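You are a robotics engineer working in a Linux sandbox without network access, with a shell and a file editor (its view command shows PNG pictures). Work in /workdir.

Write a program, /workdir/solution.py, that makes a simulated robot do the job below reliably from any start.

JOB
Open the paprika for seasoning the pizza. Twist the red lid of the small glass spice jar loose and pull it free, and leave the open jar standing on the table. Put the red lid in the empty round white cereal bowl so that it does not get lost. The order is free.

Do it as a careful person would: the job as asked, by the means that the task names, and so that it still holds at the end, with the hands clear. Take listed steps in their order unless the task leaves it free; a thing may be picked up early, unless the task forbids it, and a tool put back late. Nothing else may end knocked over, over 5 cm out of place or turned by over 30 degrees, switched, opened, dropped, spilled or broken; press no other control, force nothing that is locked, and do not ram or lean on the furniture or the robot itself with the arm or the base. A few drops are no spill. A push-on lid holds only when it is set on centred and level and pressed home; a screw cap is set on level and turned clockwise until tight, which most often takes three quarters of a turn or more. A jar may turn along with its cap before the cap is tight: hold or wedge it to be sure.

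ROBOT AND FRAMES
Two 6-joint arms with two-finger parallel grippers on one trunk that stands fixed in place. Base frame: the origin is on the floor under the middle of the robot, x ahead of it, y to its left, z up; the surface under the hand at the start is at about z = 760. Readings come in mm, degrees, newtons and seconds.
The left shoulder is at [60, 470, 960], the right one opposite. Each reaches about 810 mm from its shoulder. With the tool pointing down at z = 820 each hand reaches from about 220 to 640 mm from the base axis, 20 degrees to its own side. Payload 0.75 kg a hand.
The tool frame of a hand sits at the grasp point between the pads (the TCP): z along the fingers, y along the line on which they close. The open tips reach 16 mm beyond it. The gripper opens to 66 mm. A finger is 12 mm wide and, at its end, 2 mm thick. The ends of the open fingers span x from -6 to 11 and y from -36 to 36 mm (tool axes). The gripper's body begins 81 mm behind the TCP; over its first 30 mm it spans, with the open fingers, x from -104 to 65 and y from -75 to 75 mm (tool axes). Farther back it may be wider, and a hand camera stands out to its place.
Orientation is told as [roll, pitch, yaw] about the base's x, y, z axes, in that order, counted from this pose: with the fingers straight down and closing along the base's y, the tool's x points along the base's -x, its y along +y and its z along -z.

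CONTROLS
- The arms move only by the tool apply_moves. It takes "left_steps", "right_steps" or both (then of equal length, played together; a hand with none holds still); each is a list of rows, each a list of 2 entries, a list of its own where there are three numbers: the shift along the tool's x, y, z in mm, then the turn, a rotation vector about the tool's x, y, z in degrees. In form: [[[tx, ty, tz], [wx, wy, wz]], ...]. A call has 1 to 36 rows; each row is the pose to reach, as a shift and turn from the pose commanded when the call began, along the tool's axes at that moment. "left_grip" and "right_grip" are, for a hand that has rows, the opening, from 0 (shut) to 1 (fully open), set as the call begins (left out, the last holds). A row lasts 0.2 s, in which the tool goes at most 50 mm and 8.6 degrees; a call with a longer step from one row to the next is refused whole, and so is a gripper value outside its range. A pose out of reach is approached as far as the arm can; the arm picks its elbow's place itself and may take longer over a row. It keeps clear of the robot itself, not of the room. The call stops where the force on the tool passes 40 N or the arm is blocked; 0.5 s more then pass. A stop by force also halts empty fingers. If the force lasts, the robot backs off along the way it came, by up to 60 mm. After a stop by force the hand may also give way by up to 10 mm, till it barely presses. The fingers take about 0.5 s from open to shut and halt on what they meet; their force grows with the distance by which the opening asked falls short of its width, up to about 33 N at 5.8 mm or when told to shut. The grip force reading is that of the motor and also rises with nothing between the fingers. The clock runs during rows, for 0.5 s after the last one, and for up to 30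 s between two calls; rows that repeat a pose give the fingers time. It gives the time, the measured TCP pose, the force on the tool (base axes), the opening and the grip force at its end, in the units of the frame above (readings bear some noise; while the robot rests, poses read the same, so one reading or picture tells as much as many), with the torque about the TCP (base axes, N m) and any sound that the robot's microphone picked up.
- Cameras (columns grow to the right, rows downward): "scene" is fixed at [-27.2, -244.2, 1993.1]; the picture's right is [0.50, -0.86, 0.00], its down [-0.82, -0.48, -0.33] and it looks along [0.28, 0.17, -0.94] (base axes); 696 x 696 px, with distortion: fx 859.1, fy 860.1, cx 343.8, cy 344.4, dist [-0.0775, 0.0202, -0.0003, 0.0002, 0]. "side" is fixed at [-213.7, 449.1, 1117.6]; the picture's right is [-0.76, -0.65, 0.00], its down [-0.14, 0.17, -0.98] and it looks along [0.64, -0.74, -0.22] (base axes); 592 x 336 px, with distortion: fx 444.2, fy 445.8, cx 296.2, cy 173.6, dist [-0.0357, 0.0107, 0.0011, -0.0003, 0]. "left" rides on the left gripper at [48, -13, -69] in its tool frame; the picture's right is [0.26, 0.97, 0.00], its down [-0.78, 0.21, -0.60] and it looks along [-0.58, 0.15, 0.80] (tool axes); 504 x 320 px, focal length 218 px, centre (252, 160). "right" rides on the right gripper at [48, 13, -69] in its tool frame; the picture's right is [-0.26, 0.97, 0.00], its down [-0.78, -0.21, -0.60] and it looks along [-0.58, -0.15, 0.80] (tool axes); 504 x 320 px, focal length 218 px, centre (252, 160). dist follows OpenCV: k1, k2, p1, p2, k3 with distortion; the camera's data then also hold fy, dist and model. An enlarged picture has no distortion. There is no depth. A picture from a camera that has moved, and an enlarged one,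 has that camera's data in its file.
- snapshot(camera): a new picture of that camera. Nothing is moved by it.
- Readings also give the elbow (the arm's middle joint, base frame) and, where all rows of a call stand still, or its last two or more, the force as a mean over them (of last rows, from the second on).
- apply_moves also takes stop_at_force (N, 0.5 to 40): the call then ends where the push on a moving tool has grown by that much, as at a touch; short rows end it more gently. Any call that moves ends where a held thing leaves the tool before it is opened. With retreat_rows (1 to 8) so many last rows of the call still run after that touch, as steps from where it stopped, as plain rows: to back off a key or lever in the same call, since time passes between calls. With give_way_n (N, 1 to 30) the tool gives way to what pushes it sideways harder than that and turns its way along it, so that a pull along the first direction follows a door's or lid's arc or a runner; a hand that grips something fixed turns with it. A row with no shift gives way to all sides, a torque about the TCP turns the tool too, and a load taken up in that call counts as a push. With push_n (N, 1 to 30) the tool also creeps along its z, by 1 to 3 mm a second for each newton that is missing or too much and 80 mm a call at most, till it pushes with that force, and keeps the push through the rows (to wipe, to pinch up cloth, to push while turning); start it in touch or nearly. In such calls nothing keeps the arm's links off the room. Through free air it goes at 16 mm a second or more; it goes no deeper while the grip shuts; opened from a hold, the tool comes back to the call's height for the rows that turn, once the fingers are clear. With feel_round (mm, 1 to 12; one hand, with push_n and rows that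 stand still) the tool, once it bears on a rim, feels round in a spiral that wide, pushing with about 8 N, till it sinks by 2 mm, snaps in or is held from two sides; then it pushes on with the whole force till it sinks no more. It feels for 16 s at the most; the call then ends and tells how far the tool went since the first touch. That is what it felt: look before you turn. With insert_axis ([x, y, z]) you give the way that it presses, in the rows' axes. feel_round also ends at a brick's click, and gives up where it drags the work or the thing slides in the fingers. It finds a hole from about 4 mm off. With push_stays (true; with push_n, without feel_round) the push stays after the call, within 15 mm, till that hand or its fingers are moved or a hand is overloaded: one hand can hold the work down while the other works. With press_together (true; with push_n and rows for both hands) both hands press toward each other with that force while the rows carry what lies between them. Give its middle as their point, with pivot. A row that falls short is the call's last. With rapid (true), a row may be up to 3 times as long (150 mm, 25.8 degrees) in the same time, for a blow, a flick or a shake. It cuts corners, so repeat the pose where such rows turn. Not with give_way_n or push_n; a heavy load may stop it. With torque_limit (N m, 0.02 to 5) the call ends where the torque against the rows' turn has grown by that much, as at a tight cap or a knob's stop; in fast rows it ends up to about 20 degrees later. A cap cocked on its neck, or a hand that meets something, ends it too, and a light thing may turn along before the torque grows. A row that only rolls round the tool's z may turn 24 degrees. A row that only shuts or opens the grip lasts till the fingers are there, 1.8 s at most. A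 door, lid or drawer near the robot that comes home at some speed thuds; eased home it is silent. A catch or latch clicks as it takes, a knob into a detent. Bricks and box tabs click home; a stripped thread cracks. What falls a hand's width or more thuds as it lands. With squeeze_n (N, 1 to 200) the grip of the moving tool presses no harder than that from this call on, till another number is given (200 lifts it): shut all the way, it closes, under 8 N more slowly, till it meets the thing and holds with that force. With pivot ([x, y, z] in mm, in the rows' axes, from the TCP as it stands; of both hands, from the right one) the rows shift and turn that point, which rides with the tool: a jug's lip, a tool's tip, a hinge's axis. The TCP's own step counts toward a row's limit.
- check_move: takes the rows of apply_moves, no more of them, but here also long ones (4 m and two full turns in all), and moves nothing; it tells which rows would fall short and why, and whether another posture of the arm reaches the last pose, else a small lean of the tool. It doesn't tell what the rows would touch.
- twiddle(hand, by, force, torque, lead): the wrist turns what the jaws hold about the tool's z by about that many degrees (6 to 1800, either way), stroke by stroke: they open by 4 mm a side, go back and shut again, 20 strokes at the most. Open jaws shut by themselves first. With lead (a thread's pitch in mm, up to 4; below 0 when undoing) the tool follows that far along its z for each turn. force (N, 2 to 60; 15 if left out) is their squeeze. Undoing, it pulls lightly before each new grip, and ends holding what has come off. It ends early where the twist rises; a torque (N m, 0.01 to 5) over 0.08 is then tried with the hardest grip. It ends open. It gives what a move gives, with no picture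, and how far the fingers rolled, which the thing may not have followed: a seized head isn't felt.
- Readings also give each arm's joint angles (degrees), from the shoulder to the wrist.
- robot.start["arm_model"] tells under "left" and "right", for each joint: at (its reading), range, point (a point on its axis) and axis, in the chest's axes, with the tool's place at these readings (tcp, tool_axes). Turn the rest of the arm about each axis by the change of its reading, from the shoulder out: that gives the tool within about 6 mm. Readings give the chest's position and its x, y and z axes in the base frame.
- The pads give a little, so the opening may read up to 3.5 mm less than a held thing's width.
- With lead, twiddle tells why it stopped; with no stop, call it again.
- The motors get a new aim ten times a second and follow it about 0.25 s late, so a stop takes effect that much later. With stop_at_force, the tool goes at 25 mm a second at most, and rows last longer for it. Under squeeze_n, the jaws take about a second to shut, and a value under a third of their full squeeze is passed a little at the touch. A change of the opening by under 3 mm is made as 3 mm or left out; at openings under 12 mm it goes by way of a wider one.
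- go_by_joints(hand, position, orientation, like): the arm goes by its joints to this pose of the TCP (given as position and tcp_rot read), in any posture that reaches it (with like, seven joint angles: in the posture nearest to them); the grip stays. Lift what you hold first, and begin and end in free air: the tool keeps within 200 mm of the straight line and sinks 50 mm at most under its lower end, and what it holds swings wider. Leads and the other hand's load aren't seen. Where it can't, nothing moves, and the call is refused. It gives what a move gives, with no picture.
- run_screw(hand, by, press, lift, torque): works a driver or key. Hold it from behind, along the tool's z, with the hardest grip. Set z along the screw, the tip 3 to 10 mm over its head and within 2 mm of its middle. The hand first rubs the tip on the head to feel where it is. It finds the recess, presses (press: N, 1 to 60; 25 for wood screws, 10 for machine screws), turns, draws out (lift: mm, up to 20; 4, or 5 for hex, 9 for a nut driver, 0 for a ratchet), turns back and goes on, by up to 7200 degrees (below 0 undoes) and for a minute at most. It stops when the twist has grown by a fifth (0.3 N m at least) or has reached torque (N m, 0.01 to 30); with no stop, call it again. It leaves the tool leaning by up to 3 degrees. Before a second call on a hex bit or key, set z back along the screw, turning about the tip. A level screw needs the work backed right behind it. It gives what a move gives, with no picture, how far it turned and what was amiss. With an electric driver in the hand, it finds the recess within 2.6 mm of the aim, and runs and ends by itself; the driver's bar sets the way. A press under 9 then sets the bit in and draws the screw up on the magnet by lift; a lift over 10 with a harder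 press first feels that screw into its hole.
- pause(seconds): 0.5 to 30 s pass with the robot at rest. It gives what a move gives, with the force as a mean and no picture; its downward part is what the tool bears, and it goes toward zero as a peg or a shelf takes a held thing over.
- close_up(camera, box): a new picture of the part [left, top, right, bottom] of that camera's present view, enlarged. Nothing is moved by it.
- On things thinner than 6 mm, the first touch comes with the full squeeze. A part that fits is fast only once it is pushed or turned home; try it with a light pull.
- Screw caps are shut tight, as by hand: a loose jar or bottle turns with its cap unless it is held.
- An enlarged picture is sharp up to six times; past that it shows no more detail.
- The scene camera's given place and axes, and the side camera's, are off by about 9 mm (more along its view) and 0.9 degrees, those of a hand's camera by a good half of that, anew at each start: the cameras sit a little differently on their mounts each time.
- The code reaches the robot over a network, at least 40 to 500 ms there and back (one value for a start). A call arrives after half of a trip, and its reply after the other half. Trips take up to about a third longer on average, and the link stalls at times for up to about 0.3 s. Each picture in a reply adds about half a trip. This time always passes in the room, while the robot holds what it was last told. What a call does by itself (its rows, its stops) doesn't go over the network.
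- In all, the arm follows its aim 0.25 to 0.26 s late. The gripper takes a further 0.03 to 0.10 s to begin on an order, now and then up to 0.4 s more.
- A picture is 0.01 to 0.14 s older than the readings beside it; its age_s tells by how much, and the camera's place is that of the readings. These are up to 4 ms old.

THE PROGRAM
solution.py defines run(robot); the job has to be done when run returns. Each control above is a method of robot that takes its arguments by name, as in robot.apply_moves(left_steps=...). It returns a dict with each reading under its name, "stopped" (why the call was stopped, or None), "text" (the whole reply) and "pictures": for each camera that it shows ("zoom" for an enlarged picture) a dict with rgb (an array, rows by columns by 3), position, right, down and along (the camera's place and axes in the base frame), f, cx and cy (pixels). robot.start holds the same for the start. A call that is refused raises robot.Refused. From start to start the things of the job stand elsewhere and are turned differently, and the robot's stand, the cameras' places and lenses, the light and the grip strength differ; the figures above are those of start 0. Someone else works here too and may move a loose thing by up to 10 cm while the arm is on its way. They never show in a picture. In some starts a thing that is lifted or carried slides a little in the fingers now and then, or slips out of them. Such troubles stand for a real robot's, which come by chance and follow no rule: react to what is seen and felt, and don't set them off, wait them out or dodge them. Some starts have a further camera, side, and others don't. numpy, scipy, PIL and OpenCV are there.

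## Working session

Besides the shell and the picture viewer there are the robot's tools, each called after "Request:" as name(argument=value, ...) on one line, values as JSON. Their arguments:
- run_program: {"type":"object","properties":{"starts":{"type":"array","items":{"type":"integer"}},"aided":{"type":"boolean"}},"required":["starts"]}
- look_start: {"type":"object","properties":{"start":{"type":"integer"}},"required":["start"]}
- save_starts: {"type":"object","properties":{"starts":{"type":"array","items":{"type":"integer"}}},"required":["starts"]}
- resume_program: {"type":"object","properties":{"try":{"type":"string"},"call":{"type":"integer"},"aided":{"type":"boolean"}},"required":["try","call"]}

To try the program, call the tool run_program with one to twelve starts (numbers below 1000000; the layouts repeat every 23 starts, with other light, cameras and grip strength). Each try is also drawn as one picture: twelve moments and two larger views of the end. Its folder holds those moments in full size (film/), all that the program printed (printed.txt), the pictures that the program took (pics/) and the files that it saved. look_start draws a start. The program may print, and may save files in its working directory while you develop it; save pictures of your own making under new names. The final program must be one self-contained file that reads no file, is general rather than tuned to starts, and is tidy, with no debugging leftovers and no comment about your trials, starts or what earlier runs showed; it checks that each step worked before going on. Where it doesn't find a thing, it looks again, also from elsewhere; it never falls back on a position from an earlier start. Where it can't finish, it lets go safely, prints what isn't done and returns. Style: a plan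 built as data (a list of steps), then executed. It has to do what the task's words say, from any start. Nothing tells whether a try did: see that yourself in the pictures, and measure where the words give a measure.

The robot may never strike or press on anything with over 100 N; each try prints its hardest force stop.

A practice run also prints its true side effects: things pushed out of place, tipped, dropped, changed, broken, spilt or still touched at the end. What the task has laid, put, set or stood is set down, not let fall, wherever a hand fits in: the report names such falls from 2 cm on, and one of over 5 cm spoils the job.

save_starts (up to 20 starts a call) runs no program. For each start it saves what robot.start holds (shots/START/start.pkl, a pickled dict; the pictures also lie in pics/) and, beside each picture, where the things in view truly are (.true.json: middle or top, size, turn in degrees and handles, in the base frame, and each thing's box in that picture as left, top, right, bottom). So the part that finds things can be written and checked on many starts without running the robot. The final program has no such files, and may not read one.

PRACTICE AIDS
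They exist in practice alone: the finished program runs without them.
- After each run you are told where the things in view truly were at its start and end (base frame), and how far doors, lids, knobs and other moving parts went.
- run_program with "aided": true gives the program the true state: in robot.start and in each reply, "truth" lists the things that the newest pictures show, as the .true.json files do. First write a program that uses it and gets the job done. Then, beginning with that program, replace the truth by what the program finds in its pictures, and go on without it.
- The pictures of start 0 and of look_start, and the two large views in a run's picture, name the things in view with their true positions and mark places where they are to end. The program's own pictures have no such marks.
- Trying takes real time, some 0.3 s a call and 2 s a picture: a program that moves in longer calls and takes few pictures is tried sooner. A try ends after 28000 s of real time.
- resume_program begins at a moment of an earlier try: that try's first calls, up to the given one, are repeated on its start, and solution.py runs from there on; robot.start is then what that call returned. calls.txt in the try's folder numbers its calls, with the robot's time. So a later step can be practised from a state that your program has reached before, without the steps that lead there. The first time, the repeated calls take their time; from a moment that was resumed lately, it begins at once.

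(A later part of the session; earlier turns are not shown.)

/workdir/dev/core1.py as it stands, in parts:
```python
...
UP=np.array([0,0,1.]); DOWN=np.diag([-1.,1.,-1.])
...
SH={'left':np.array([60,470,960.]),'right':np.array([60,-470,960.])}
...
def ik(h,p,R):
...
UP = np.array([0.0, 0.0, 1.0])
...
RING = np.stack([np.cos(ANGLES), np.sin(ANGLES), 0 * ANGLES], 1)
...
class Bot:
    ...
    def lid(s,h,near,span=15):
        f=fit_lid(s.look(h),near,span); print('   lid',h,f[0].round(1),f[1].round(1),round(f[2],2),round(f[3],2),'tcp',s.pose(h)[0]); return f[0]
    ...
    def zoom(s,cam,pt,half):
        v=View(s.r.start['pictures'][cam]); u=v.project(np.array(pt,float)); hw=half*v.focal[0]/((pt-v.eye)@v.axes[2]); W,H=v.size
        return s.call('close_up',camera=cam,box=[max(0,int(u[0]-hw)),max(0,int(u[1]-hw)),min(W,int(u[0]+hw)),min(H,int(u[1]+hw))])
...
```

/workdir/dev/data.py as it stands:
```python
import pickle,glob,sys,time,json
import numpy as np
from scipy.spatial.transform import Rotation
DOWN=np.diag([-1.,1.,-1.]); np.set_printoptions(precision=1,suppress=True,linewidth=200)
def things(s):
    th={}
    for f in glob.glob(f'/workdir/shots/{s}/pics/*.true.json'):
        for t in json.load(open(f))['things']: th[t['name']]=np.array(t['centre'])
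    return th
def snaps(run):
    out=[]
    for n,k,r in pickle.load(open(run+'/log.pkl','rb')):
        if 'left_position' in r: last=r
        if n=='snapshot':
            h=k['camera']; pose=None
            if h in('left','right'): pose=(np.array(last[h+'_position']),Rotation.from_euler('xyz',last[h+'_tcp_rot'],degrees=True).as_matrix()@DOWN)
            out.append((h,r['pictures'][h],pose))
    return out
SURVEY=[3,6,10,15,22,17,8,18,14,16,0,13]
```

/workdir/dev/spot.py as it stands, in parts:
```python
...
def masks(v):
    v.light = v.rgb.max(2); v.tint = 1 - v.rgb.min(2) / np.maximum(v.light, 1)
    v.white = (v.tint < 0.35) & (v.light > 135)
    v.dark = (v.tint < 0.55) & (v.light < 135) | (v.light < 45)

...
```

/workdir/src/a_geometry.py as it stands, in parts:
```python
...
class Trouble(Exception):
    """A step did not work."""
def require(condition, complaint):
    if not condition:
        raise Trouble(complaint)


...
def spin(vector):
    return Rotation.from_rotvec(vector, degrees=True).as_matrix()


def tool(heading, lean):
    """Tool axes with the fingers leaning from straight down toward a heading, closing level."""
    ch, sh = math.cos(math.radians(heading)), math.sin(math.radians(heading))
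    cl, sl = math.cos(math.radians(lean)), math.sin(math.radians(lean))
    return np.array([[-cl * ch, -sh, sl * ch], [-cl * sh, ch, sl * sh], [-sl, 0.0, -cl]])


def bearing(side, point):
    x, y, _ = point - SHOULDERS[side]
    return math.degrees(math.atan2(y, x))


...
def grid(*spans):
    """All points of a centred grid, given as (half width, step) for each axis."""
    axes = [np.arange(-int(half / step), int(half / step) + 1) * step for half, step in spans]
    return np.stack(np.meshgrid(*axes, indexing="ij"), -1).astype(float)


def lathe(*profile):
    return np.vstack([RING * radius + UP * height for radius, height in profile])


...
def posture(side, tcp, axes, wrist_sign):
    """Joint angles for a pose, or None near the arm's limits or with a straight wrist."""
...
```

```bash
cd /workdir; cat > src/b_vision.py <<'E'
# ---------------------------------------------------------------- vision

Shape = namedtuple("Shape", "name body colour inner outer")
Fit = namedtuple("Fit", "centre quality")

LID = Shape("lid", lathe((19.4, -9), (19.4, 7), (18, 9)), "red", 15, 27)
BOWL = Shape("bowl", lathe((75, 0)), "white", 69, 81)
CELL = 3
SEARCH_AREA = grid((300, CELL), (500, CELL), (0, 1))[:, :, 0] + [450, -30, 0]


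class View:
    """A picture with its camera's geometry and colour masks."""

    def __init__(self, picture, shift=0.0, twist=np.eye(3)):
        self.eye = np.array(picture["position"], float) + shift
        self.axes = np.array([picture[key] for key in ("right", "down", "along")], float) @ twist.T
        self.focal = np.array([picture["f"], picture.get("fy", picture["f"])])
        self.centre = np.array([picture["cx"], picture["cy"]])
        self.lens = list(picture.get("dist", (0, 0)))[:2]
        self.rgb = cv2.GaussianBlur(picture["rgb"].astype(np.float32), (0, 0), 0.8)
        self.size = np.array(self.rgb.shape[1::-1])
        red, green, blue = self.rgb.transpose(2, 0, 1)
        light = self.rgb.max(2)
        tint = 1 - self.rgb.min(2) / np.maximum(light, 1)
        hue = (green - blue) / np.maximum(red - self.rgb.min(2), 1)
        warm = (red == light) & (red > 45)
        self.masks = {"red": warm & (tint > 0.3) & (abs(hue) < 0.2),
                      "wood": warm & (tint > 0.55) & (hue > 0.2) & (hue < 0.55),
                      "white": (tint < 0.35) & (light > 135)}

    def project(self, points):
        local = (points - self.eye) @ self.axes.T
        flat = local[..., :2] / np.maximum(local[..., 2:], 1e-3)
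        square = np.minimum((flat * flat).sum(-1, keepdims=True), 2)
        return flat * (1 + self.lens[0] * square + self.lens[1] * square ** 2) * self.focal + self.centre

    def scale(self, point):
        """Pixels to the millimetre at a point."""
        return self.focal[0] / np.linalg.norm(point - self.eye)

    def inside(self, pixels, border=1):
        return ((pixels > border) & (pixels < self.size - border)).all(-1)

    def pick(self, image, pixels):
        index = np.clip(pixels, 0, self.size - 1).astype(int)
        return image[index[..., 1], index[..., 0]]

    def shows(self, mask, pixels):
        return self.pick(mask, pixels) & self.inside(pixels)

    def edges(self, pixels, normals, reach):
        """Where the colour changes along each normal, and by how much."""
        steps = np.arange(-reach, reach + 0.01, 0.25)
        at = (pixels[:, None] + normals[:, None] * steps[:, None] - 0.5).astype(np.float32)
        colour = cv2.remap(self.rgb, at[..., 0], at[..., 1], cv2.INTER_LINEAR, borderMode=cv2.BORDER_REPLICATE)
        first = colour[:, :4].mean(1, keepdims=True)
        change = colour[:, -4:].mean(1, keepdims=True) - first
        contrast = np.linalg.norm(change, axis=2)
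        share = ((colour - first) * change).sum(2) / np.maximum(contrast, 1) ** 2
        last = len(steps) - 1 - (share < 0.5)[:, ::-1].argmax(1)
        return pixels + normals * (steps[last] + 0.125)[:, None], contrast[:, 0]


def unit(vectors):
    return vectors / np.maximum(np.linalg.norm(vectors, axis=-1, keepdims=True), 1e-9)


def fingertip_edges():
    """Points along three edges of each open fingertip, in the tool frame."""
    outer, front, back = np.array([[8.5, 34.4, 16], [8.5, 32.4, 16], [-1.1, 32.4, 16]])
    front_run, back_run = np.array([[0.21, 0.41, -1], [-0.344, 0.09, -1]])
    runs = [np.linspace(outer + 20 * front_run, outer + 2 * front_run, 10),
            np.linspace(0.8 * front + 0.2 * back, 0.2 * front + 0.8 * back, 10),
            np.linspace(back + 2 * back_run, back + 24 * back_run, 10)]
    return np.array([run * [1, side, 1] for side in (-1, 1) for run in runs])


def fit_mount(view, tcp, axes):
    """A hand camera's true seat, from its own fingertips: quality, shift and twist in the tool frame."""
    points = fingertip_edges() @ axes.T + tcp
    along = view.project(points[:, -1]) - view.project(points[:, 0])
    normals = np.repeat(unit(along[:, ::-1] * [1, -1] * np.repeat([1, -1], 3)[:, None]), 10, 0)
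    points = points.reshape(-1, 3)
    light = np.log(view.rgb[..., 0] + 20)
    shifts = grid((15, 1), (11, 1), (15, 1.5)).reshape(-1, 3) @ axes.T
    pixels = view.project(points - shifts[:, None])
    step = view.pick(light, pixels + 2 * normals) - view.pick(light, pixels - 2 * normals)
    seat = np.append(shifts[np.minimum(step, 0.8).mean(1).argmax()], np.zeros(3))

    def place(x):
        return view.project((points - view.eye - x[:3]) @ spin(x[3:]) + view.eye)

    for reach in (5, 3.5):
        found = view.edges(place(seat), normals, reach)[0]
        result = least_squares(lambda x: np.append(((found - place(x)) * normals).sum(1), x[3:]),
                               seat, loss="soft_l1", f_scale=0.4)
        seat = result.x
    return np.mean(abs(result.fun[:-3]) < 0.8), axes.T @ seat[:3], axes.T @ seat[3:]


def outline(view, body, count):
    """Evenly spaced points on a convex body's silhouette, and their outward normals in the picture."""
    pixels = view.project(body)
    order = cv2.convexHull(pixels.astype(np.float32), returnPoints=False)[:, 0]
    order = np.append(order, order[0])
    along = np.append(0, np.cumsum(np.linalg.norm(np.diff(pixels[order], axis=0), axis=1)))
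    at = np.linspace(0, along[-1], count, endpoint=False)
    points = np.stack([np.interp(at, along, column) for column in body[order].T], 1)
    pixels = view.project(points)
    return points, unit((np.roll(pixels, -1, 0) - np.roll(pixels, 1, 0))[:, ::-1] * [1, -1])


def rim_evidence(inner_hit, outer_hit, inner_colour, outer_colour):
    """From 0 to 1: the right colour inside an outline, and something else outside it."""
    contrast = np.linalg.norm(inner_colour - outer_colour, axis=-1)
    return inner_hit * np.where(outer_hit, np.minimum(contrast / 70, 1), 1)


def spot(view, shape, height):
    """The place on the table where a round shape at this height shows best."""
    pixels = view.project(SEARCH_AREA + UP * height)
    colour, hit = view.pick(view.rgb, pixels), view.shows(view.masks[shape.colour], pixels)

    def beside(image, offset):
        return np.roll(image, -np.round(offset[:2] / CELL).astype(int), (0, 1))

    rim = fill = 0.0
    for way in RING[::2]:
        inner, outer = way * shape.inner, way * shape.outer
        rim = rim + rim_evidence(beside(hit, inner), beside(hit, outer), beside(colour, inner), beside(colour, outer))
        fill = fill + beside(hit, 0.6 * inner)
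    score = np.minimum(rim, fill) / len(RING[::2])
    best = np.unravel_index(cv2.GaussianBlur(score, (0, 0), 0.6).argmax(), score.shape)
    return Fit(SEARCH_AREA[best] + UP * height, score[best])


def fit_shape(view, shape, near, span):
    """Fit a shape's silhouette within span of a place; the quality is the share of it that is seen."""
    mask = view.masks[shape.colour]
    ahead = unit(near - view.eye)
    if not view.inside(view.project(near), -view.size[1] / 4):
        return Fit(near, 0.0)
    across = unit(np.cross(view.axes[1], ahead))
    probe = max(2.5, 0.05 * shape.outer * view.scale(near))
    step = max(0.7 * probe / view.scale(near), span / 18)
    depth_step = min(step * np.linalg.norm(near - view.eye) / shape.outer, span / 2)
    shifts = grid((span, step), (span, step), (span, depth_step)).reshape(-1, 3)
    shifts = shifts @ [across, np.cross(ahead, across), ahead]
    points, normals = outline(view, shape.body + near, 32)
    pixels = view.project(points + shifts[:, None])
    inner, outer = pixels - probe * normals, pixels + probe * normals
    score = rim_evidence(view.shows(mask, inner), view.pick(mask, outer),
                         view.pick(view.rgb, inner), view.pick(view.rgb, outer)).mean(1)
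    pose = np.append(near + shifts[score.argmax()], [0, 0])
    for reach in (2.4 * probe, 1.6 * probe, 3.5):
        tilt = spin([*pose[3:], 0])
        points, normals = outline(view, shape.body @ tilt.T + pose[:3], 48)
        local = (points - pose[:3]) @ tilt
        found, contrast = view.edges(view.project(points), normals, reach)
        use = (contrast > 15) & view.inside(found, 3) & view.pick(mask, found - 3 * normals)

        def misfit(x):
            error = found - view.project(local @ spin([*x[3:], 0]).T + x[:3])
            return np.concatenate([(error * normals).sum(1) * use, (x[:3] - near) / (2 * span), x[3:] / 6])

        result = least_squares(misfit, pose, loss="cauchy", f_scale=0.7)
        pose = result.x
    plausible = np.linalg.norm(pose[:3] - near) < 1.8 * span + 5 and np.linalg.norm(pose[3:]) < 25
    return Fit(pose[:3], plausible * np.mean((abs(result.fun[:-5]) < 1.2) & use))


class Surroundings:
    """The room around the lid: whatever no view sees bare table behind is taken to be solid."""

    STEP = 7

    def __init__(self, lid, sightings):
        """Each sighting is a view and the lid's place in it; the views are aligned on the lid."""
        voxels = grid((280, self.STEP), (280, self.STEP), (77, self.STEP)) + [*lid[:2], TABLE + 87]
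        solid = np.ones(voxels.shape[:3], bool)
        for view, seen_at in sightings:
            width = 2 * max(1, round(5 * view.scale(seen_at))) + 1
            brush = cv2.getStructuringElement(cv2.MORPH_ELLIPSE, (width, width))
            bare = cv2.erode(view.masks["wood"].astype(np.uint8), brush) > 0
            solid &= ~view.shows(bare, view.project(voxels + seen_at - lid))
        solid &= (np.linalg.norm((voxels - lid)[..., :2], axis=-1) > 42) & (voxels[..., 2] < TABLE + 100)
        solid = np.maximum.accumulate(solid[..., ::-1], axis=2)[..., ::-1]
        self.corner = voxels[0, 0, 0]
        self.room = distance_transform_edt(~solid) * self.STEP

    def clearance(self, points):
        index = np.clip(np.round((points - self.corner) / self.STEP), 0, np.array(self.room.shape) - 1)
        return self.room[tuple(index.astype(int).T)].min()


E
cat > src/c_planning.py <<'E'
# ---------------------------------------------------------------- planning

Stroke = namedtuple("Stroke", "cost lean start span")
Tactic = namedtuple("Tactic", "cost grasp_heading shift work_heading stroke")

HOLDER_HEADINGS = range(-160, 51, 10)
JAR_FOOT = lathe((22, -30), (22, 0))


def strokes_at(lid):
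    """The strokes that the right arm can make on a lid there, cheapest first.

    A stroke that draws the wrist in makes the soft shoulder sag, so it costs more.
    """
    outward = bearing("right", lid)
    strokes = []
    for lean in (38, 45):
        reachable = {heading for heading in range(0, 171, 10)
                     if posture("right", lid + 10 * UP, tool(heading, lean), 1)}
        for start, span in itertools.product(reachable, (60, 50, 40)):
            if reachable.issuperset(range(start, start + span + 1, 10)):
                cost = (60 - span) + max(0, outward - start - 5) + (lean - 38) / 2
                strokes.append(Stroke(cost, lean, start, span))
    return sorted(strokes)


def holding_room(surroundings, grasp, heading, approach=((0, 0),)):
    """The left hand's clearance when it holds the jar there; approach lists (back, up) offsets."""
    axes = tool(heading, HOLDER_LEAN)
    poses = [grasp - back * axes[:, 2] + up * UP for back, up in approach]
    if not all(posture("left", tcp, axes, -1) for tcp in poses):
        return -1
    hand = HAND @ axes.T
    low = hand[hand[:, 2] < 90]
    return surroundings.clearance(np.vstack([JAR_FOOT + grasp] + [low + tcp for tcp in poses]))


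def choose_tactic(surroundings, lid, nearest_x):
    """How to grasp the jar, where to stand it for the twisting, and with which stroke."""
    def crowding(room):
        return math.inf if room < 7 else 4 * max(0, 24 - room)

    grasp = lid - GRASP_BELOW_LID * UP
    approach = ((0, 0), (30, 15), (60, 46), (130, 51), (130, 110))
    grasps = [(crowding(holding_room(surroundings, grasp, heading, approach)), heading)
              for heading in HOLDER_HEADINGS]
    grasps = [option for option in grasps if option[0] < math.inf]
    tactics = []
    for shift in grid((140, 20), (140, 20), (0, 1)).reshape(-1, 3):
        strokes = strokes_at(lid + shift) if lid[0] + shift[0] >= nearest_x else []
        for heading in HOLDER_HEADINGS:
            stroke = next((s for s in strokes if 120 <= s.start - heading <= 240 - s.span), None)
            if stroke is None:
                continue
            base = stroke.cost + crowding(holding_room(surroundings, grasp + shift, heading))
            for cost, first in grasps if base < math.inf else []:
                effort = 0.3 * (np.linalg.norm(shift) + abs(heading - first))
                tactics.append(Tactic(base + cost + effort + 25 * (effort > 0), first, shift, heading, stroke))
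    for tactic in sorted(tactics, key=lambda t: t.cost):
        first, last = tactic.grasp_heading, tactic.work_heading
        room = [holding_room(surroundings, grasp + share * tactic.shift, first + share * (last - first))
                for share in np.linspace(0, 1, 7)]
        if min(room) >= min(room[0], room[-1], 14):
            return tactic
    raise Trouble("there is no room to hold the jar")


def vantage(side, point, swing, distance):
    """A pose from which a hand's camera looks down at a point, as steeply as the arm allows."""
    for lean, share in itertools.product((15, 25, 35, 45), (1, 0.5, 0)):
        axes = tool(bearing(side, point) + share * swing, lean)
        if posture(side, point - distance * axes[:, 2], axes, 1):
            return point - distance * axes[:, 2], axes
    return None


def steep_axes(side, point, room):
    """Nearly upright tool axes that reach a point; room tells the clearance of the hand's points."""
    options = []
    for lean, swing in itertools.product((8, 14, 20, 28, 36), range(-90, 91, 15)):
        axes = tool(bearing(side, point) + swing, lean)
        if posture(side, point, axes, 1) and posture(side, point + 130 * UP, axes, 1):
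            cost = lean + abs(swing) / 8 + 2 * max(0, 35 - room(HAND @ axes.T + point))
            options.append((cost, axes))
    require(options, f"the place is out of the {side} hand's reach")
    return min(options, key=lambda option: option[0])[1]


E
cat > dev/t6.py <<'E'
for f in 'a_geometry b_vision c_planning'.split(): exec(open(f'/workdir/src/{f}.py').read())
exec(open('/workdir/dev/data.py').read())
def true_sur(th):
    s=Surroundings.__new__(Surroundings); lid=th['lid']; V=grid((280,7),(280,7),(77,7))+[*lid[:2],847]; solid=np.zeros(V.shape[:3],bool); S=th['salt shaker']
    for c,r,z in((S,27,853),(th['small bowl'],82,860),(S+[216,-52,0],100,800)): solid|=(np.linalg.norm((V-c)[...,:2],axis=-1)<r)&(V[...,2]<z)
    solid|=(np.linalg.norm((V-S-[214,-255,0])[...,:2],axis=-1,ord=3.5)<112)&(V[...,2]<860)
    s.corner=V[0,0,0]; s.room=distance_transform_edt(~solid)*7; return s
if __name__=='__main__':
  for s in range(23):
    th=things(s); t=time.time(); sur=true_sur(th); J=th['lid']
    try:
        T=choose_tactic(sur,J,min(J[0],th['small bowl'][0])-15); g=J-51*UP
        print(s,J[:2],f'cost {T.cost:.0f} h0 {T.grasp_heading} shift {T.shift[:2]} h1 {T.work_heading} lean {T.stroke.lean} start {T.stroke.start} span {T.stroke.span} out {bearing("right",J+T.shift):.0f} room {holding_room(sur,g,T.grasp_heading):.0f} {holding_room(sur,g+T.shift,T.work_heading):.0f} t {time.time()-t:.1f}')
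    except Trouble as e: print(s,e)
E
python dev/t6.py
```

```text
0 [364.  38.] cost 0 h0 -120 shift [0. 0.] h1 -120 lean 38 start 60 span 60 out 59 room 25 25 t 0.2
1 [338.  48.] cost 0 h0 -60 shift [0. 0.] h1 -60 lean 38 start 60 span 60 out 62 room 29 29 t 0.1
2 [425.  87.] cost 53 h0 -40 shift [-20. -60.] h1 -70 lean 38 start 50 span 60 out 55 room 30 51 t 0.1
3 there is no room to hold the jar
4 [445. 135.] cost 77 h0 -50 shift [   0. -120.] h1 -80 lean 38 start 40 span 60 out 52 room 38 68 t 0.1
5 [325.  29.] cost 0 h0 -120 shift [0. 0.] h1 -120 lean 38 start 60 span 60 out 62 room 33 33 t 0.1
6 there is no room to hold the jar
7 [441. 136.] cost 68 h0 -60 shift [-60. -60.] h1 -70 lean 38 start 50 span 50 out 60 room 42 25 t 0.1
8 [379. 111.] cost 30 h0 -70 shift [0. 0.] h1 -70 lean 45 start 50 span 40 out 61 room 35 35 t 0.1
9 [324.  37.] cost 0 h0 -90 shift [0. 0.] h1 -90 lean 38 start 60 span 60 out 62 room 30 30 t 0.1
10 [371.  96.] cost 57 h0 -10 shift [-40. -40.] h1 -60 lean 38 start 60 span 60 out 63 room 25 31 t 0.1
11 [458.  32.] cost 41 h0 -60 shift [-40. -20.] h1 -70 lean 38 start 50 span 60 out 53 room 28 45 t 0.2
12 [432. 111.] cost 65 h0 -50 shift [  0. -80.] h1 -70 lean 38 start 50 span 50 out 53 room 25 57 t 0.1
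13 [418.  96.] cost 36 h0 -90 shift [0. 0.] h1 -90 lean 45 start 30 span 50 out 58 room 36 36 t 0.1
14 [372. 146.] cost 58 h0 -90 shift [  20. -100.] h1 -90 lean 38 start 50 span 60 out 57 room 36 49 t 0.1
15 there is no room to hold the jar
16 [477. 172.] cost 89 h0 -20 shift [ -80. -140.] h1 -70 lean 38 start 50 span 60 out 56 room 31 49 t 0.1
17 there is no room to hold the jar
18 [421.  64.] cost 21 h0 -70 shift [0. 0.] h1 -70 lean 38 start 50 span 40 out 56 room 26 26 t 0.1
19 [385. 113.] cost 49 h0 -60 shift [  0. -60.] h1 -70 lean 38 start 50 span 60 out 58 room 26 45 t 0.1
20 [363. 103.] cost 21 h0 -120 shift [0. 0.] h1 -120 lean 45 start 40 span 60 out 62 room 25 25 t 0.1
21 [367.  84.] cost 16 h0 -90 shift [0. 0.] h1 -90 lean 38 start 40 span 60 out 61 room 36 36 t 0.1
22 there is no room to hold the jar
```

```bash
cd /workdir; cat > /tmp/t.py <<'E'
__name__='x'; exec(open('/workdir/dev/t6.py').read())
for s in (3,6,15,17,22):
    th=things(s); sur=true_sur(th); g=th['lid']-51*UP; print(s,g,'az',round(bearing('left',g)))
    print('   ',' '.join(f'{h:4d}' for h in HOLDER_HEADINGS))
    print('clr',' '.join(f'{sur.clearance(HAND@tool(h,65).T+g):4.0f}' for h in HOLDER_HEADINGS))
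    for a in ((0,0),(60,46),(130,51),(130,110)):
        print('   ',' '.join(f'{holding_room(sur,g,h,(a,)):4.0f}' for h in HOLDER_HEADINGS),a)
    import kin
    print('q6 ',' '.join(f'{(kin.ik("left",g,tool(h,65)) if kin.ik("left",g,tool(h,65)) is not None else np.zeros(7))[5]:4.0f}' for h in HOLDER_HEADINGS))
    print('d  ',' '.join(f'{np.linalg.norm(g-199.7*tool(h,65)[:,2]-SHOULDERS["left"]):4.0f}' for h in HOLDER_HEADINGS))
E
PYTHONPATH=dev python /tmp/t.py
```

```text
Traceback (most recent call last):
  File "/tmp/t.py", line 1, in <module>
    __name__='x'; exec(open('/workdir/dev/t6.py').read())
                  ~~~~^^^^^^^^^^^^^^^^^^^^^^^^^^^^^^^^^^^
  File "<string>", line 1, in <module>
  File "<string>", line 10, in <module>
ModuleNotFoundError: No module named 'cv2'
```

```bash
cd /workdir; PYTHONPATH=$PYTHONPATH:dev python /tmp/t.py
```

```text
3 [499. 116. 803.] az -39
    -160 -150 -140 -130 -120 -110 -100  -90  -80  -70  -60  -50  -40  -30  -20  -10    0   10   20   30   40   50
clr    0    0    0    0    0    0    0    0    0    0    0    0    0    0    0    0    0    0    0    0    7    0
      -1   -1   -1   -1   -1    0    0    0    0    0    0    0    0    0    0    0    0    0    0    0   -1   -1 (0, 0)
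      -1   -1   -1   -1   -1   21   21   17   14   14   14   14   14   14   14   14   14   14   16   21   -1   -1 (60, 46)
      -1   -1   -1   -1   -1   21   21   21   21   21   21   21   21   21   21   21   21   21   21   21   -1   -1 (130, 51)
      -1   -1   -1   -1   -1   -1   21   21   21   21   21   21   21   21   21   21   21   21   21   21   -1   -1 (130, 110)
q6     0    0    0  100   87   76   66   58   50   44   40   37   36   37   39   43   49   56   64   74   84   96
d    679  655  629  600  570  539  507  477  450  426  407  395  390  393  404  421  444  471  501  532  563  593
6 [490. 134. 803.] az -38
    -160 -150 -140 -130 -120 -110 -100  -90  -80  -70  -60  -50  -40  -30  -20  -10    0   10   20   30   40   50
clr    0    0    0    0    0    0    0    0    0    0    0    0    0    0    0    0    0    0    0    0    0    0
      -1   -1   -1   -1   -1    0    0    0    0    0    0    0    0    0    0    0    0    0    0    0    0   -1 (0, 0)
      -1   -1   -1   -1   -1   28   20   14   14   14   10   10   12   16   14   14   20   25   14    0    0   -1 (60, 46)
      -1   -1   -1   -1   -1   28   28   28   28   28   28   28   28   28   28   28   28   28   28   28   -1   -1 (130, 51)
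      -1   -1   -1   -1   -1   28   28   28   28   28   28   28   28   28   28   28   28   28   28   28   -1   -1 (130, 110)
q6     0    0    0   97   86   76   67   59   52   46   42   40   39   40   41   44   49   56   63   72   82   93
d    664  640  614  585  555  524  493  463  435  410  391  378  372  374  385  402  424  451  481  512  543  574
15 [452. 153. 803.] az -39
    -160 -150 -140 -130 -120 -110 -100  -90  -80  -70  -60  -50  -40  -30  -20  -10    0   10   20   30   40   50
clr    0    0    0    0    0    0    0    0    0    0    0    0    0    0    0    0    0    0    0    0    7    7
      -1   -1   -1    0    0    0    0    0    0    0    0    0    0    0    0    0    0    0    0    0    7    7 (0, 0)
      -1   -1   -1   -1   14   14   14   14   14   14   14   14   14   14   14   14   14   17   25   25   25   -1 (60, 46)
      -1   -1   -1   -1   -1   25   25   25   25   25   25   25   25   25   25   25   25   25   25   25   25   -1 (130, 51)
      -1   -1   -1   -1   -1   25   25   25   25   25   25   25   25   25   25   25   25   25   25   25   -1   -1 (130, 110)
q6     0  114  102   92   82   74   66   59   53   49   47   46   45   46   47   49   52   58   64   72   80   90
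d    622  598  572  544  514  483  451  421  393  369  349  336  331  335  346  364  388  415  445  476  507  537
17 [488. -35. 803.] az -50
    -160 -150 -140 -130 -120 -110 -100  -90  -80  -70  -60  -50  -40  -30  -20  -10    0   10   20   30   40   50
clr    0    0    0    0    0    0    0    0    0    0    0    0    0    0    0    0    0    0    0    0    0    0
      -1   -1   -1   -1   -1   -1   -1    0    0    0    0    0    0    0    0    0   -1   -1   -1   -1   -1   -1 (0, 0)
      -1   -1   -1   -1   -1   -1   20   30   21   12    7    7    0    0    0    0    0   -1   -1   -1   -1   -1 (60, 46)
      -1   -1   -1   -1   -1   -1   35   35   35   35   35   35   35   35   30   28   28   -1   -1   -1   -1   -1 (130, 51)
      -1   -1   -1   -1   -1   -1   35   35   35   35   35   -1   35   35   35   35   35   -1   -1   -1   -1   -1 (130, 110)
q6     0    0    0    0    0   70   57   46   37   29   23   21   23   28   36   46   57   70    0    0    0    0
d    748  720  691  660  629  598  568  542  519  501  490  486  490  501  518  540  567  596  627  658  689  719
22 [487. 172. 803.] az -35
    -160 -150 -140 -130 -120 -110 -100  -90  -80  -70  -60  -50  -40  -30  -20  -10    0   10   20   30   40   50
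clr    0    0    0    0    0    0    0    0    0    0    0    0    0    0    0    0    0    0    0    0    0    0
      -1   -1   -1   -1    0    0    0    0    0    0    0    0    0    0    0    0    0    0    0    0    0    0 (0, 0)
      -1   -1   -1   -1   -1   25   16   14   14   14   14   14   14   14   14   14   14   14   16   20    7   -1 (60, 46)
      -1   -1   -1   -1   -1   31   31   31   31   31   31   31   31   31   31   31   31   31   31   29   28   -1 (130, 51)
      -1   -1   -1   -1   -1   31   31   31   31   31   31   31   31   31   31   31   31   31   31   31   31   -1 (130, 110)
q6     0    0  110   98   87   78   69   61   55   50   46   44   43   43   44   46   49   55   61   69   77   87
d    646  624  599  571  541  511  479  449  420  394  372  357  348  348  356  372  393  419  448  479  510  541
```

```bash
cd /workdir; cat > dev/t7.py <<'E'
import sys; sys.path.insert(0,'/workdir/dev')
from hh import *
exec(open('/workdir/dev/data.py').read())
def cyl(P,c,r,z,ord=2):
    d=np.linalg.norm(P[:,:2]-c[:2],axis=1,ord=ord)-r; h=P[:,2]-z
    return np.where((d<0)&(h<0),np.maximum(d,h),np.hypot(np.maximum(d,0),np.maximum(h,0))).min()
def clear(P,th):
    S=th['salt shaker']; B=th['small bowl']
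    return min(cyl(P,S,21,848),cyl(P,S+[216,-52,0],100,778),cyl(P,B,75,828),cyl(P,S+[214,-255,0],108,848,3))
hs=range(-140,61,10)
for s in(3,6,15,17,22,10):
    th=things(s); print(s,'            ',' '.join(f'{h:4d}' for h in hs))
    for lean,zg,gap in((65,803,66),(65,810,58),(55,805,66),(45,810,66),(35,812,66)):
        H=hand(-1,gap); g=np.r_[th['lid'][:2],zg]; row=[]
        for h in hs:
            R=tool(h,lean); d=np.linalg.norm(g-199.7*R[:,2]-SH['left'])
            row.append(f'{clear(H@R.T+g,th):4.0f}' if d<575 else '   .')
        print(f'  l{lean} z{zg} g{gap}',' '.join(row))
E
python dev/t7.py; python - <<'E'
import json,glob
for s in (14,24,33):
  for f in glob.glob(f'/workdir/shots/{s}/pics/*scene.true.json'):
    for t in json.load(open(f))['things']:
        if 'mozz' not in t['name']: print(s,t['name'],t['centre'],t['size'])
E
```

```text
3              -140 -130 -120 -110 -100  -90  -80  -70  -60  -50  -40  -30  -20  -10    0   10   20   30   40   50   60
  l65 z803 g66    .    .   14   12    1  -11  -19  -19  -19  -20  -20  -19  -20  -18  -19  -21  -12   -0   11    .    .
  l65 z810 g58    .    .   21   16    4   -9  -17  -19  -17  -19  -20  -17  -15  -17  -19  -19  -10    2   15    .    .
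  l55 z805 g66    .    .   15   11    0   -9  -16  -17  -11  -19  -20  -12  -10  -10  -16  -16  -11    0   10    .    .
  l45 z810 g66    .    .   17   11    5   -3  -12   -9   -5  -19  -20  -12    5   -4   -9  -12   -4    3   10    .    .
  l35 z812 g66    .    .   17   11    5   -3   -6    0   -4  -13  -13  -11    5    7    1   -6   -4    4   11   16    .
6              -140 -130 -120 -110 -100  -90  -80  -70  -60  -50  -40  -30  -20  -10    0   10   20   30   40   50   60
  l65 z803 g66    .    .   11   -3  -14  -18  -19  -20  -19  -17  -19  -20  -19  -20  -12   -0   14   12   12   14    .
  l65 z810 g58    .    .   13   -1  -14  -17  -14  -19  -19  -17  -19  -20  -14  -18  -12    0   16   19   19   20    .
  l55 z805 g66    .    .   11   -2  -13  -11  -10  -10  -19  -17   -8  -10   -9  -11  -12   -0   13   27   27   23    .
  l45 z810 g66    .   26   13    1    1   -3    6   -9  -17  -17    2   11    4   -3    1    1   15   28   30   24    .
  l35 z812 g66    .   28   17   13    6    7    9   -6   -7   -5    3   21   13    6    6   13   18   29   33   26   18
15              -140 -130 -120 -110 -100  -90  -80  -70  -60  -50  -40  -30  -20  -10    0   10   20   30   40   50   60
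  l65 z803 g66   -5  -13  -20  -20  -20  -20  -18  -20  -19  -20  -19  -19  -21  -20  -14   -6    2    9   13   15   17
  l65 z810 g58   -1   -8  -16  -20  -20  -18  -18  -20  -19  -20  -18  -19  -20  -17   -9   -2    6   12   16   19   19
  l55 z805 g66   -6  -13  -20  -20  -20  -16  -16  -16  -15  -16  -16  -19  -21  -20  -14   -7   -1    7   12   15   17
  l45 z810 g66   -6  -12  -18  -20  -17  -12  -14  -14  -12    0  -11  -17  -20  -19  -13   -7   -2    3   10   15   19
  l35 z812 g66   -6  -11  -17  -14   -9   -6   -7   -7   -7    0   -5   -9  -14  -17  -12   -6   -2    1    6   14   20
17              -140 -130 -120 -110 -100  -90  -80  -70  -60  -50  -40  -30  -20  -10    0   10   20   30   40   50   60
  l65 z803 g66    .    .    .    .   -4   11    4  -10  -13  -23  -26  -24  -41  -45  -44    .    .    .    .    .    .
  l65 z810 g58    .    .    .    .   -4   11    7   -3   -9  -19  -20  -22  -38  -40  -40    .    .    .    .    .    .
  l55 z805 g66    .    .    .    .   -3   11    4   -4  -13  -17  -17  -22  -32  -33  -33    .    .    .    .    .    .
  l45 z810 g66    .    .    .    .    .   11    6   -3   -7   -8   -7  -12  -12  -12    .    .    .    .    .    .    .
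  l35 z812 g66    .    .    .    .    .    .    7    1   -2   -2   -1    1    7    .    .    .    .    .    .    .    .
22              -140 -130 -120 -110 -100  -90  -80  -70  -60  -50  -40  -30  -20  -10    0   10   20   30   40   50   60
  l65 z803 g66    .   16    9   -0   -8  -15  -20  -20  -19  -19  -20  -20  -20  -19  -20  -19  -14   -7    1   10   17
  l65 z810 g58    .   19   12    4   -4  -11  -20  -19  -19  -19  -20  -19  -19  -20  -20  -19  -10   -3    5   13   20
  l55 z805 g66    .   14    5   -2   -8  -15  -20  -19  -14  -20  -20  -11  -13  -16  -20  -19  -14   -7   -1    7   14
  l45 z810 g66   17   10    5   -1   -7  -15  -18  -14  -11  -17  -18  -11   -0  -10  -15  -18  -14   -6   -1    5   11
  l35 z812 g66   13    8    4   -0   -7  -14  -11   -6   -7  -10  -10   -9    3   -2   -6  -12  -13   -6   -0    5    8
10              -140 -130 -120 -110 -100  -90  -80  -70  -60  -50  -40  -30  -20  -10    0   10   20   30   40   50   60
  l65 z803 g66  -20  -20  -21  -19  -19  -20  -20  -11   -3    4   13   21   27   29   31   34   38   43   38   32    .
  l65 z810 g58  -20  -20  -16  -17  -19  -20  -17   -8    1    8   17   25   30   33   34   36   39   44   39   36    .
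  l55 z805 g66  -20  -20  -14  -11  -12  -21  -21  -11   -3    3   10   18   25   29   31   35   39   45   47   48   47
  l45 z810 g66  -20  -20  -14    2   -6  -11  -15  -11   -3    4   10   15   22   29   33   36   41   46   52   58   52
  l35 z812 g66  -13  -13  -12    2    2   -2   -9  -10   -2    4    9   13   18   25   33   38   42   48   54   60   62
14 spice jar [372.0, 146.0, 810.0] [43.0, 43.0, 100.0]
14 lid [372.0, 146.0, 854.0] [39.0, 39.0, 18.0]
14 small bowl [513.0, -163.0, 794.0] [150.0, 148.0, 68.0]
14 salt shaker [470.0, 320.0, 804.0] [42.0, 42.0, 88.0]
14 flowered plate [686.0, 267.0, 769.0] [188.0, 188.0, 19.0]
14 pastry brush [570.0, 630.0, 766.0] [206.0, 36.0, 11.0]
14 basil sprig [726.0, 184.0, 794.0] [88.0, 148.0, 63.0]
14 wooden spoon [650.0, 600.0, 768.0] [299.0, 48.0, 16.0]
24 spice jar [338.0, 48.0, 810.0] [43.0, 43.0, 100.0]
24 lid [338.0, 48.0, 854.0] [39.0, 39.0, 18.0]
24 small bowl [388.0, -327.0, 794.0] [150.0, 148.0, 68.0]
24 salt shaker [420.0, 170.0, 804.0] [42.0, 42.0, 88.0]
24 flowered plate [636.0, 117.0, 769.0] [188.0, 188.0, 19.0]
24 square bowl [634.0, -85.0, 804.0] [216.0, 216.0, 88.0]
33 spice jar [371.0, 96.0, 810.0] [43.0, 43.0, 100.0]
33 lid [371.0, 96.0, 854.0] [39.0, 39.0, 18.0]
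33 small bowl [342.0, -140.0, 794.0] [150.0, 148.0, 68.0]
33 salt shaker [420.0, 170.0, 804.0] [42.0, 42.0, 88.0]
33 flowered plate [636.0, 117.0, 769.0] [188.0, 188.0, 19.0]
33 pastry brush [520.0, 480.0, 766.0] [206.0, 36.0, 11.0]
33 basil sprig [676.0, 34.0, 794.0] [88.0, 148.0, 63.0]
```

```bash
cd /workdir; ls runs/008_start1/pics runs/004_start1/pics | tr '\n' ' '; python - <<'E'
import cv2,glob,numpy as np
a=cv2.imread(glob.glob('runs/008_start1/pics/*zoom.png')[0]); b=cv2.imread(sorted(glob.glob('runs/008_start1/pics/*right.png'))[-1]); c=cv2.imread('runs/006_start1/pics/014_left.png')
f=lambda im:cv2.resize(im,(int(im.shape[1]*420/im.shape[0]),420))
cv2.imwrite('/tmp/m0.png',np.hstack([f(a),f(b),f(c)]))
E
```

```text
runs/004_start1/pics: 000_left.json 000_left.png 000_right.json 000_right.png 000_scene.json 000_scene.png 000_side.json 000_side.png 006_zoom.json 006_zoom.png 010_zoom.json 010_zoom.png 015_left.json 015_left.png 016_zoom.json 016_zoom.png 019_left.json 019_left.png 020_zoom.json 020_zoom.png 024_left.json 024_left.png 025_zoom.json 025_zoom.png 028_left.json 028_left.png 030_zoom.json 030_zoom.png 033_left.json 033_left.png 035_zoom.json 035_zoom.png 040_right.json 040_right.png 041_zoom.json 041_zoom.png 045_right.json 045_right.png 046_zoom.json 046_zoom.png 047_zoom.json 047_zoom.png  runs/008_start1/pics: 104_side.json 104_side.png 107_side.json 107_side.png 109_side.json 109_side.png 111_side.json 111_side.png 114_side.json 114_side.png 115_right.json 115_right.png 117_side.json 117_side.png Traceback (most recent call last):
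  File "<stdin>", line 2, in <module>
IndexError: list index out of range
```

View /tmp/m0.png

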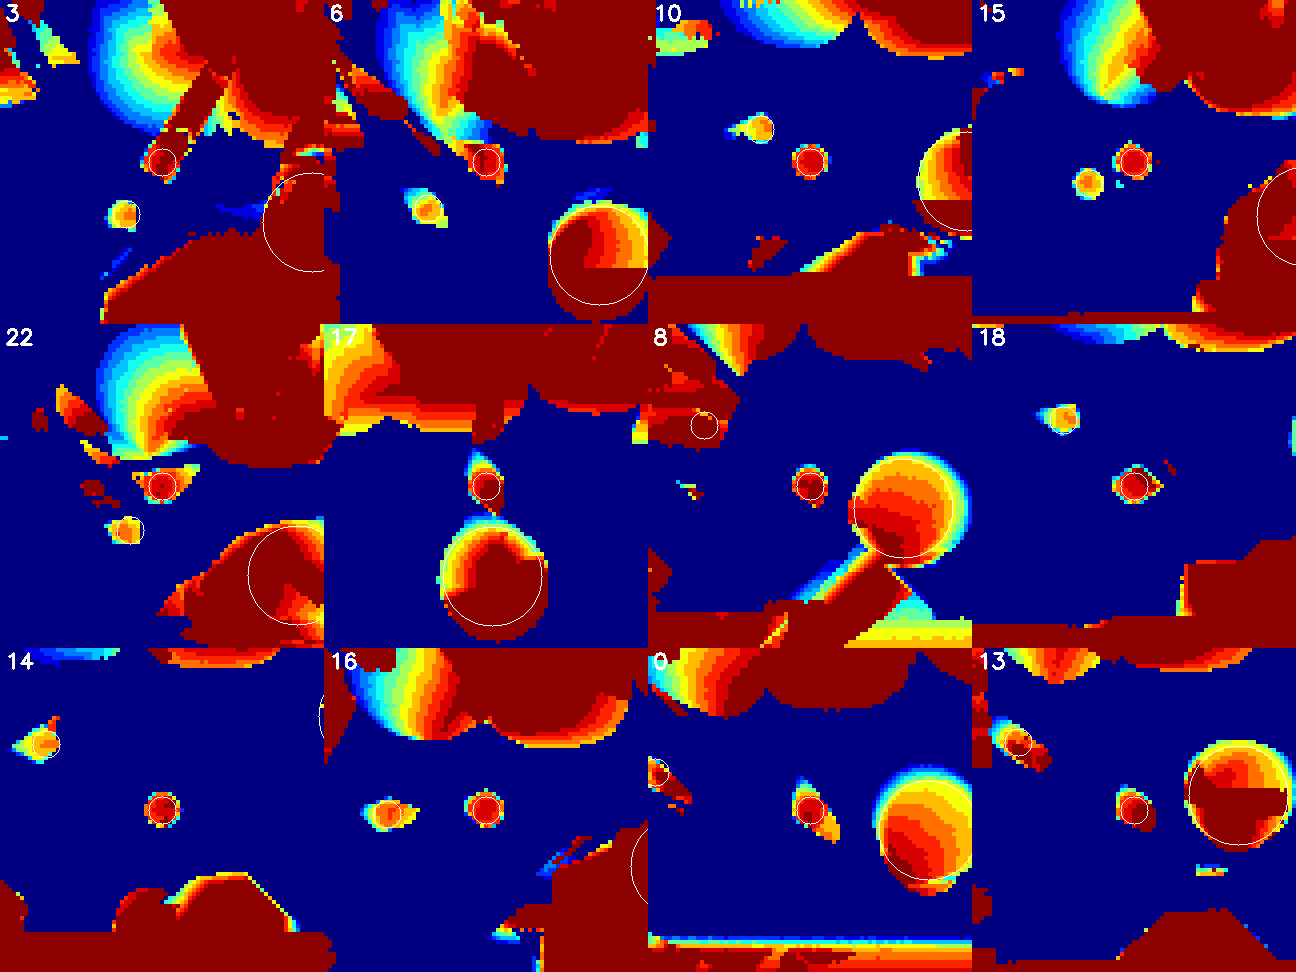

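```bash
cd /workdir; ls; ls src dev runs; cat src/a_geometry.py
```

```text
dev
pics
runs
shots
solution.py
src
start0
tbl.py
dev:
base.py
col.py
core0.py
core1.py
data.py
e1.py
e2.py
e3.py
e4.py
e5.py
e6.py
err.py
feas.py
fing.py
hh.py
kin.py
mont.py
rect.py
spot.py
t1.py
t2.py
t3.py
t4.py
t5.py
t6.py
t7.py
vis.py

runs:
003_start17
004_start1
005_start1
006_start1
007_start1
008_start1
009_start0
009_start10
009_start13
009_start14
009_start15
009_start16
009_start17
009_start18
009_start22
009_start3
009_start6
009_start8

src:
a_geometry.py
b_vision.py
c_planning.py
"""Twist the red lid off the spice jar, lay it in the white bowl and leave the jar standing.

The left hand holds the jar from the side. The right hand leans in from above and turns the
lid in strokes. Lengths are in mm and angles in degrees, in the robot's base frame.
"""
import itertools
import math
from collections import namedtuple

import cv2
import numpy as np
from scipy.ndimage import distance_transform_edt
from scipy.optimize import least_squares
from scipy.spatial import cKDTree
from scipy.spatial.transform import Rotation

TABLE = 760.0
LID_ON_JAR = TABLE + 94
LID_ON_TABLE = TABLE + 9
BOWL_RIM = TABLE + 68
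BOWL_DEPTH = 62
GRASP_BELOW_LID = 51
HOLDER_LEAN = 65
LID_AHEAD = 5

SHOULDERS = {"left": np.array([60.0, 470.0, 960.0]), "right": np.array([60.0, -470.0, 960.0])}
UPPER_ARM, FOREARM, HAND_LENGTH, ELBOW_OFFSET = 305.9, 300.0, 199.7, 11.23
EASY_REACH = 552
UP = np.array([0.0, 0.0, 1.0])
RING = np.array([[math.cos(a), math.sin(a), 0.0] for a in np.arange(48) * math.pi / 24])


class Trouble(Exception):
    """A step did not work."""


def require(condition, complaint):
    if not condition:
        raise Trouble(complaint)


# ---------------------------------------------------------------- geometry

def spin(vector):
    return Rotation.from_rotvec(vector, degrees=True).as_matrix()


def tool(heading, lean):
    """Tool axes with the fingers leaning from straight down toward a heading, closing level."""
    ch, sh = math.cos(math.radians(heading)), math.sin(math.radians(heading))
    cl, sl = math.cos(math.radians(lean)), math.sin(math.radians(lean))
    return np.array([[-cl * ch, -sh, sl * ch], [-cl * sh, ch, sl * sh], [-sl, 0.0, -cl]])


def bearing(side, point):
    x, y, _ = point - SHOULDERS[side]
    return math.degrees(math.atan2(y, x))


def apart(a, b):
    """Distance in the plane of the table."""
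    return math.hypot(a[0] - b[0], a[1] - b[1])


def grid(*spans):
    """All points of a centred grid, given as (half width, step) for each axis."""
    axes = [np.arange(-int(half / step), int(half / step) + 1) * step for half, step in spans]
    return np.stack(np.meshgrid(*axes, indexing="ij"), -1).astype(float)


def lathe(*profile):
    return np.vstack([RING * radius + UP * height for radius, height in profile])


def block(*ranges):
    axes = [np.linspace(low, high, math.ceil((high - low) / 12) + 1) for low, high in ranges]
    return np.stack(np.meshgrid(*axes), -1).reshape(-1, 3)


HAND = np.vstack([
    block((-6, 11), (-40, 40), (4, 16)),
    block((-15, 18), (-50, 50), (-20, -8)),
    block((-30, 27), (-62, 62), (-72, -36)),
    block((-22, 17), (-77, 77), (-103, -72)),
    block((38, 63), (-24, 24), (-97, -72)),
    block((-119, -65), (-22, 22), (-143, -99)),
    block((-45, 25), (-40, 40), (-235, -110)),
])


def posture(side, tcp, axes, wrist_sign):
    """Joint angles for a pose, or None near the arm's limits or with a straight wrist."""
    wrist = tcp - HAND_LENGTH * axes[:, 2] - SHOULDERS[side]
    reach = np.linalg.norm(wrist)
    if not 200 < reach < EASY_REACH:
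        return None
    azimuth = math.degrees(math.atan2(wrist[1], wrist[0]))
    rise = math.degrees(math.asin(wrist[2] / reach)
                        + math.acos((UPPER_ARM ** 2 + reach ** 2 - FOREARM ** 2) / (2 * UPPER_ARM * reach)))
    bend = math.degrees(math.acos((reach ** 2 - UPPER_ARM ** 2 - FOREARM ** 2) / (2 * UPPER_ARM * FOREARM)))
    seen = wrist_sign * tool(azimuth, 90 + rise - bend).T @ axes
    swing = math.degrees(math.atan2(seen[1, 2], seen[0, 2]))
    pitch = math.degrees(math.acos(np.clip(wrist_sign * seen[2, 2], -1, 1)))
    roll = math.degrees(math.atan2(seen[2, 1], -seen[2, 0]))
    if not 16 < pitch < 98 or max(abs(swing), abs(roll)) > 150:
        return None
    mirror = 1 if side == "right" else -1
    return [mirror * azimuth, 90 - rise - ELBOW_OFFSET, 0.0, bend + ELBOW_OFFSET,
            mirror * swing, wrist_sign * pitch, mirror * roll]
```

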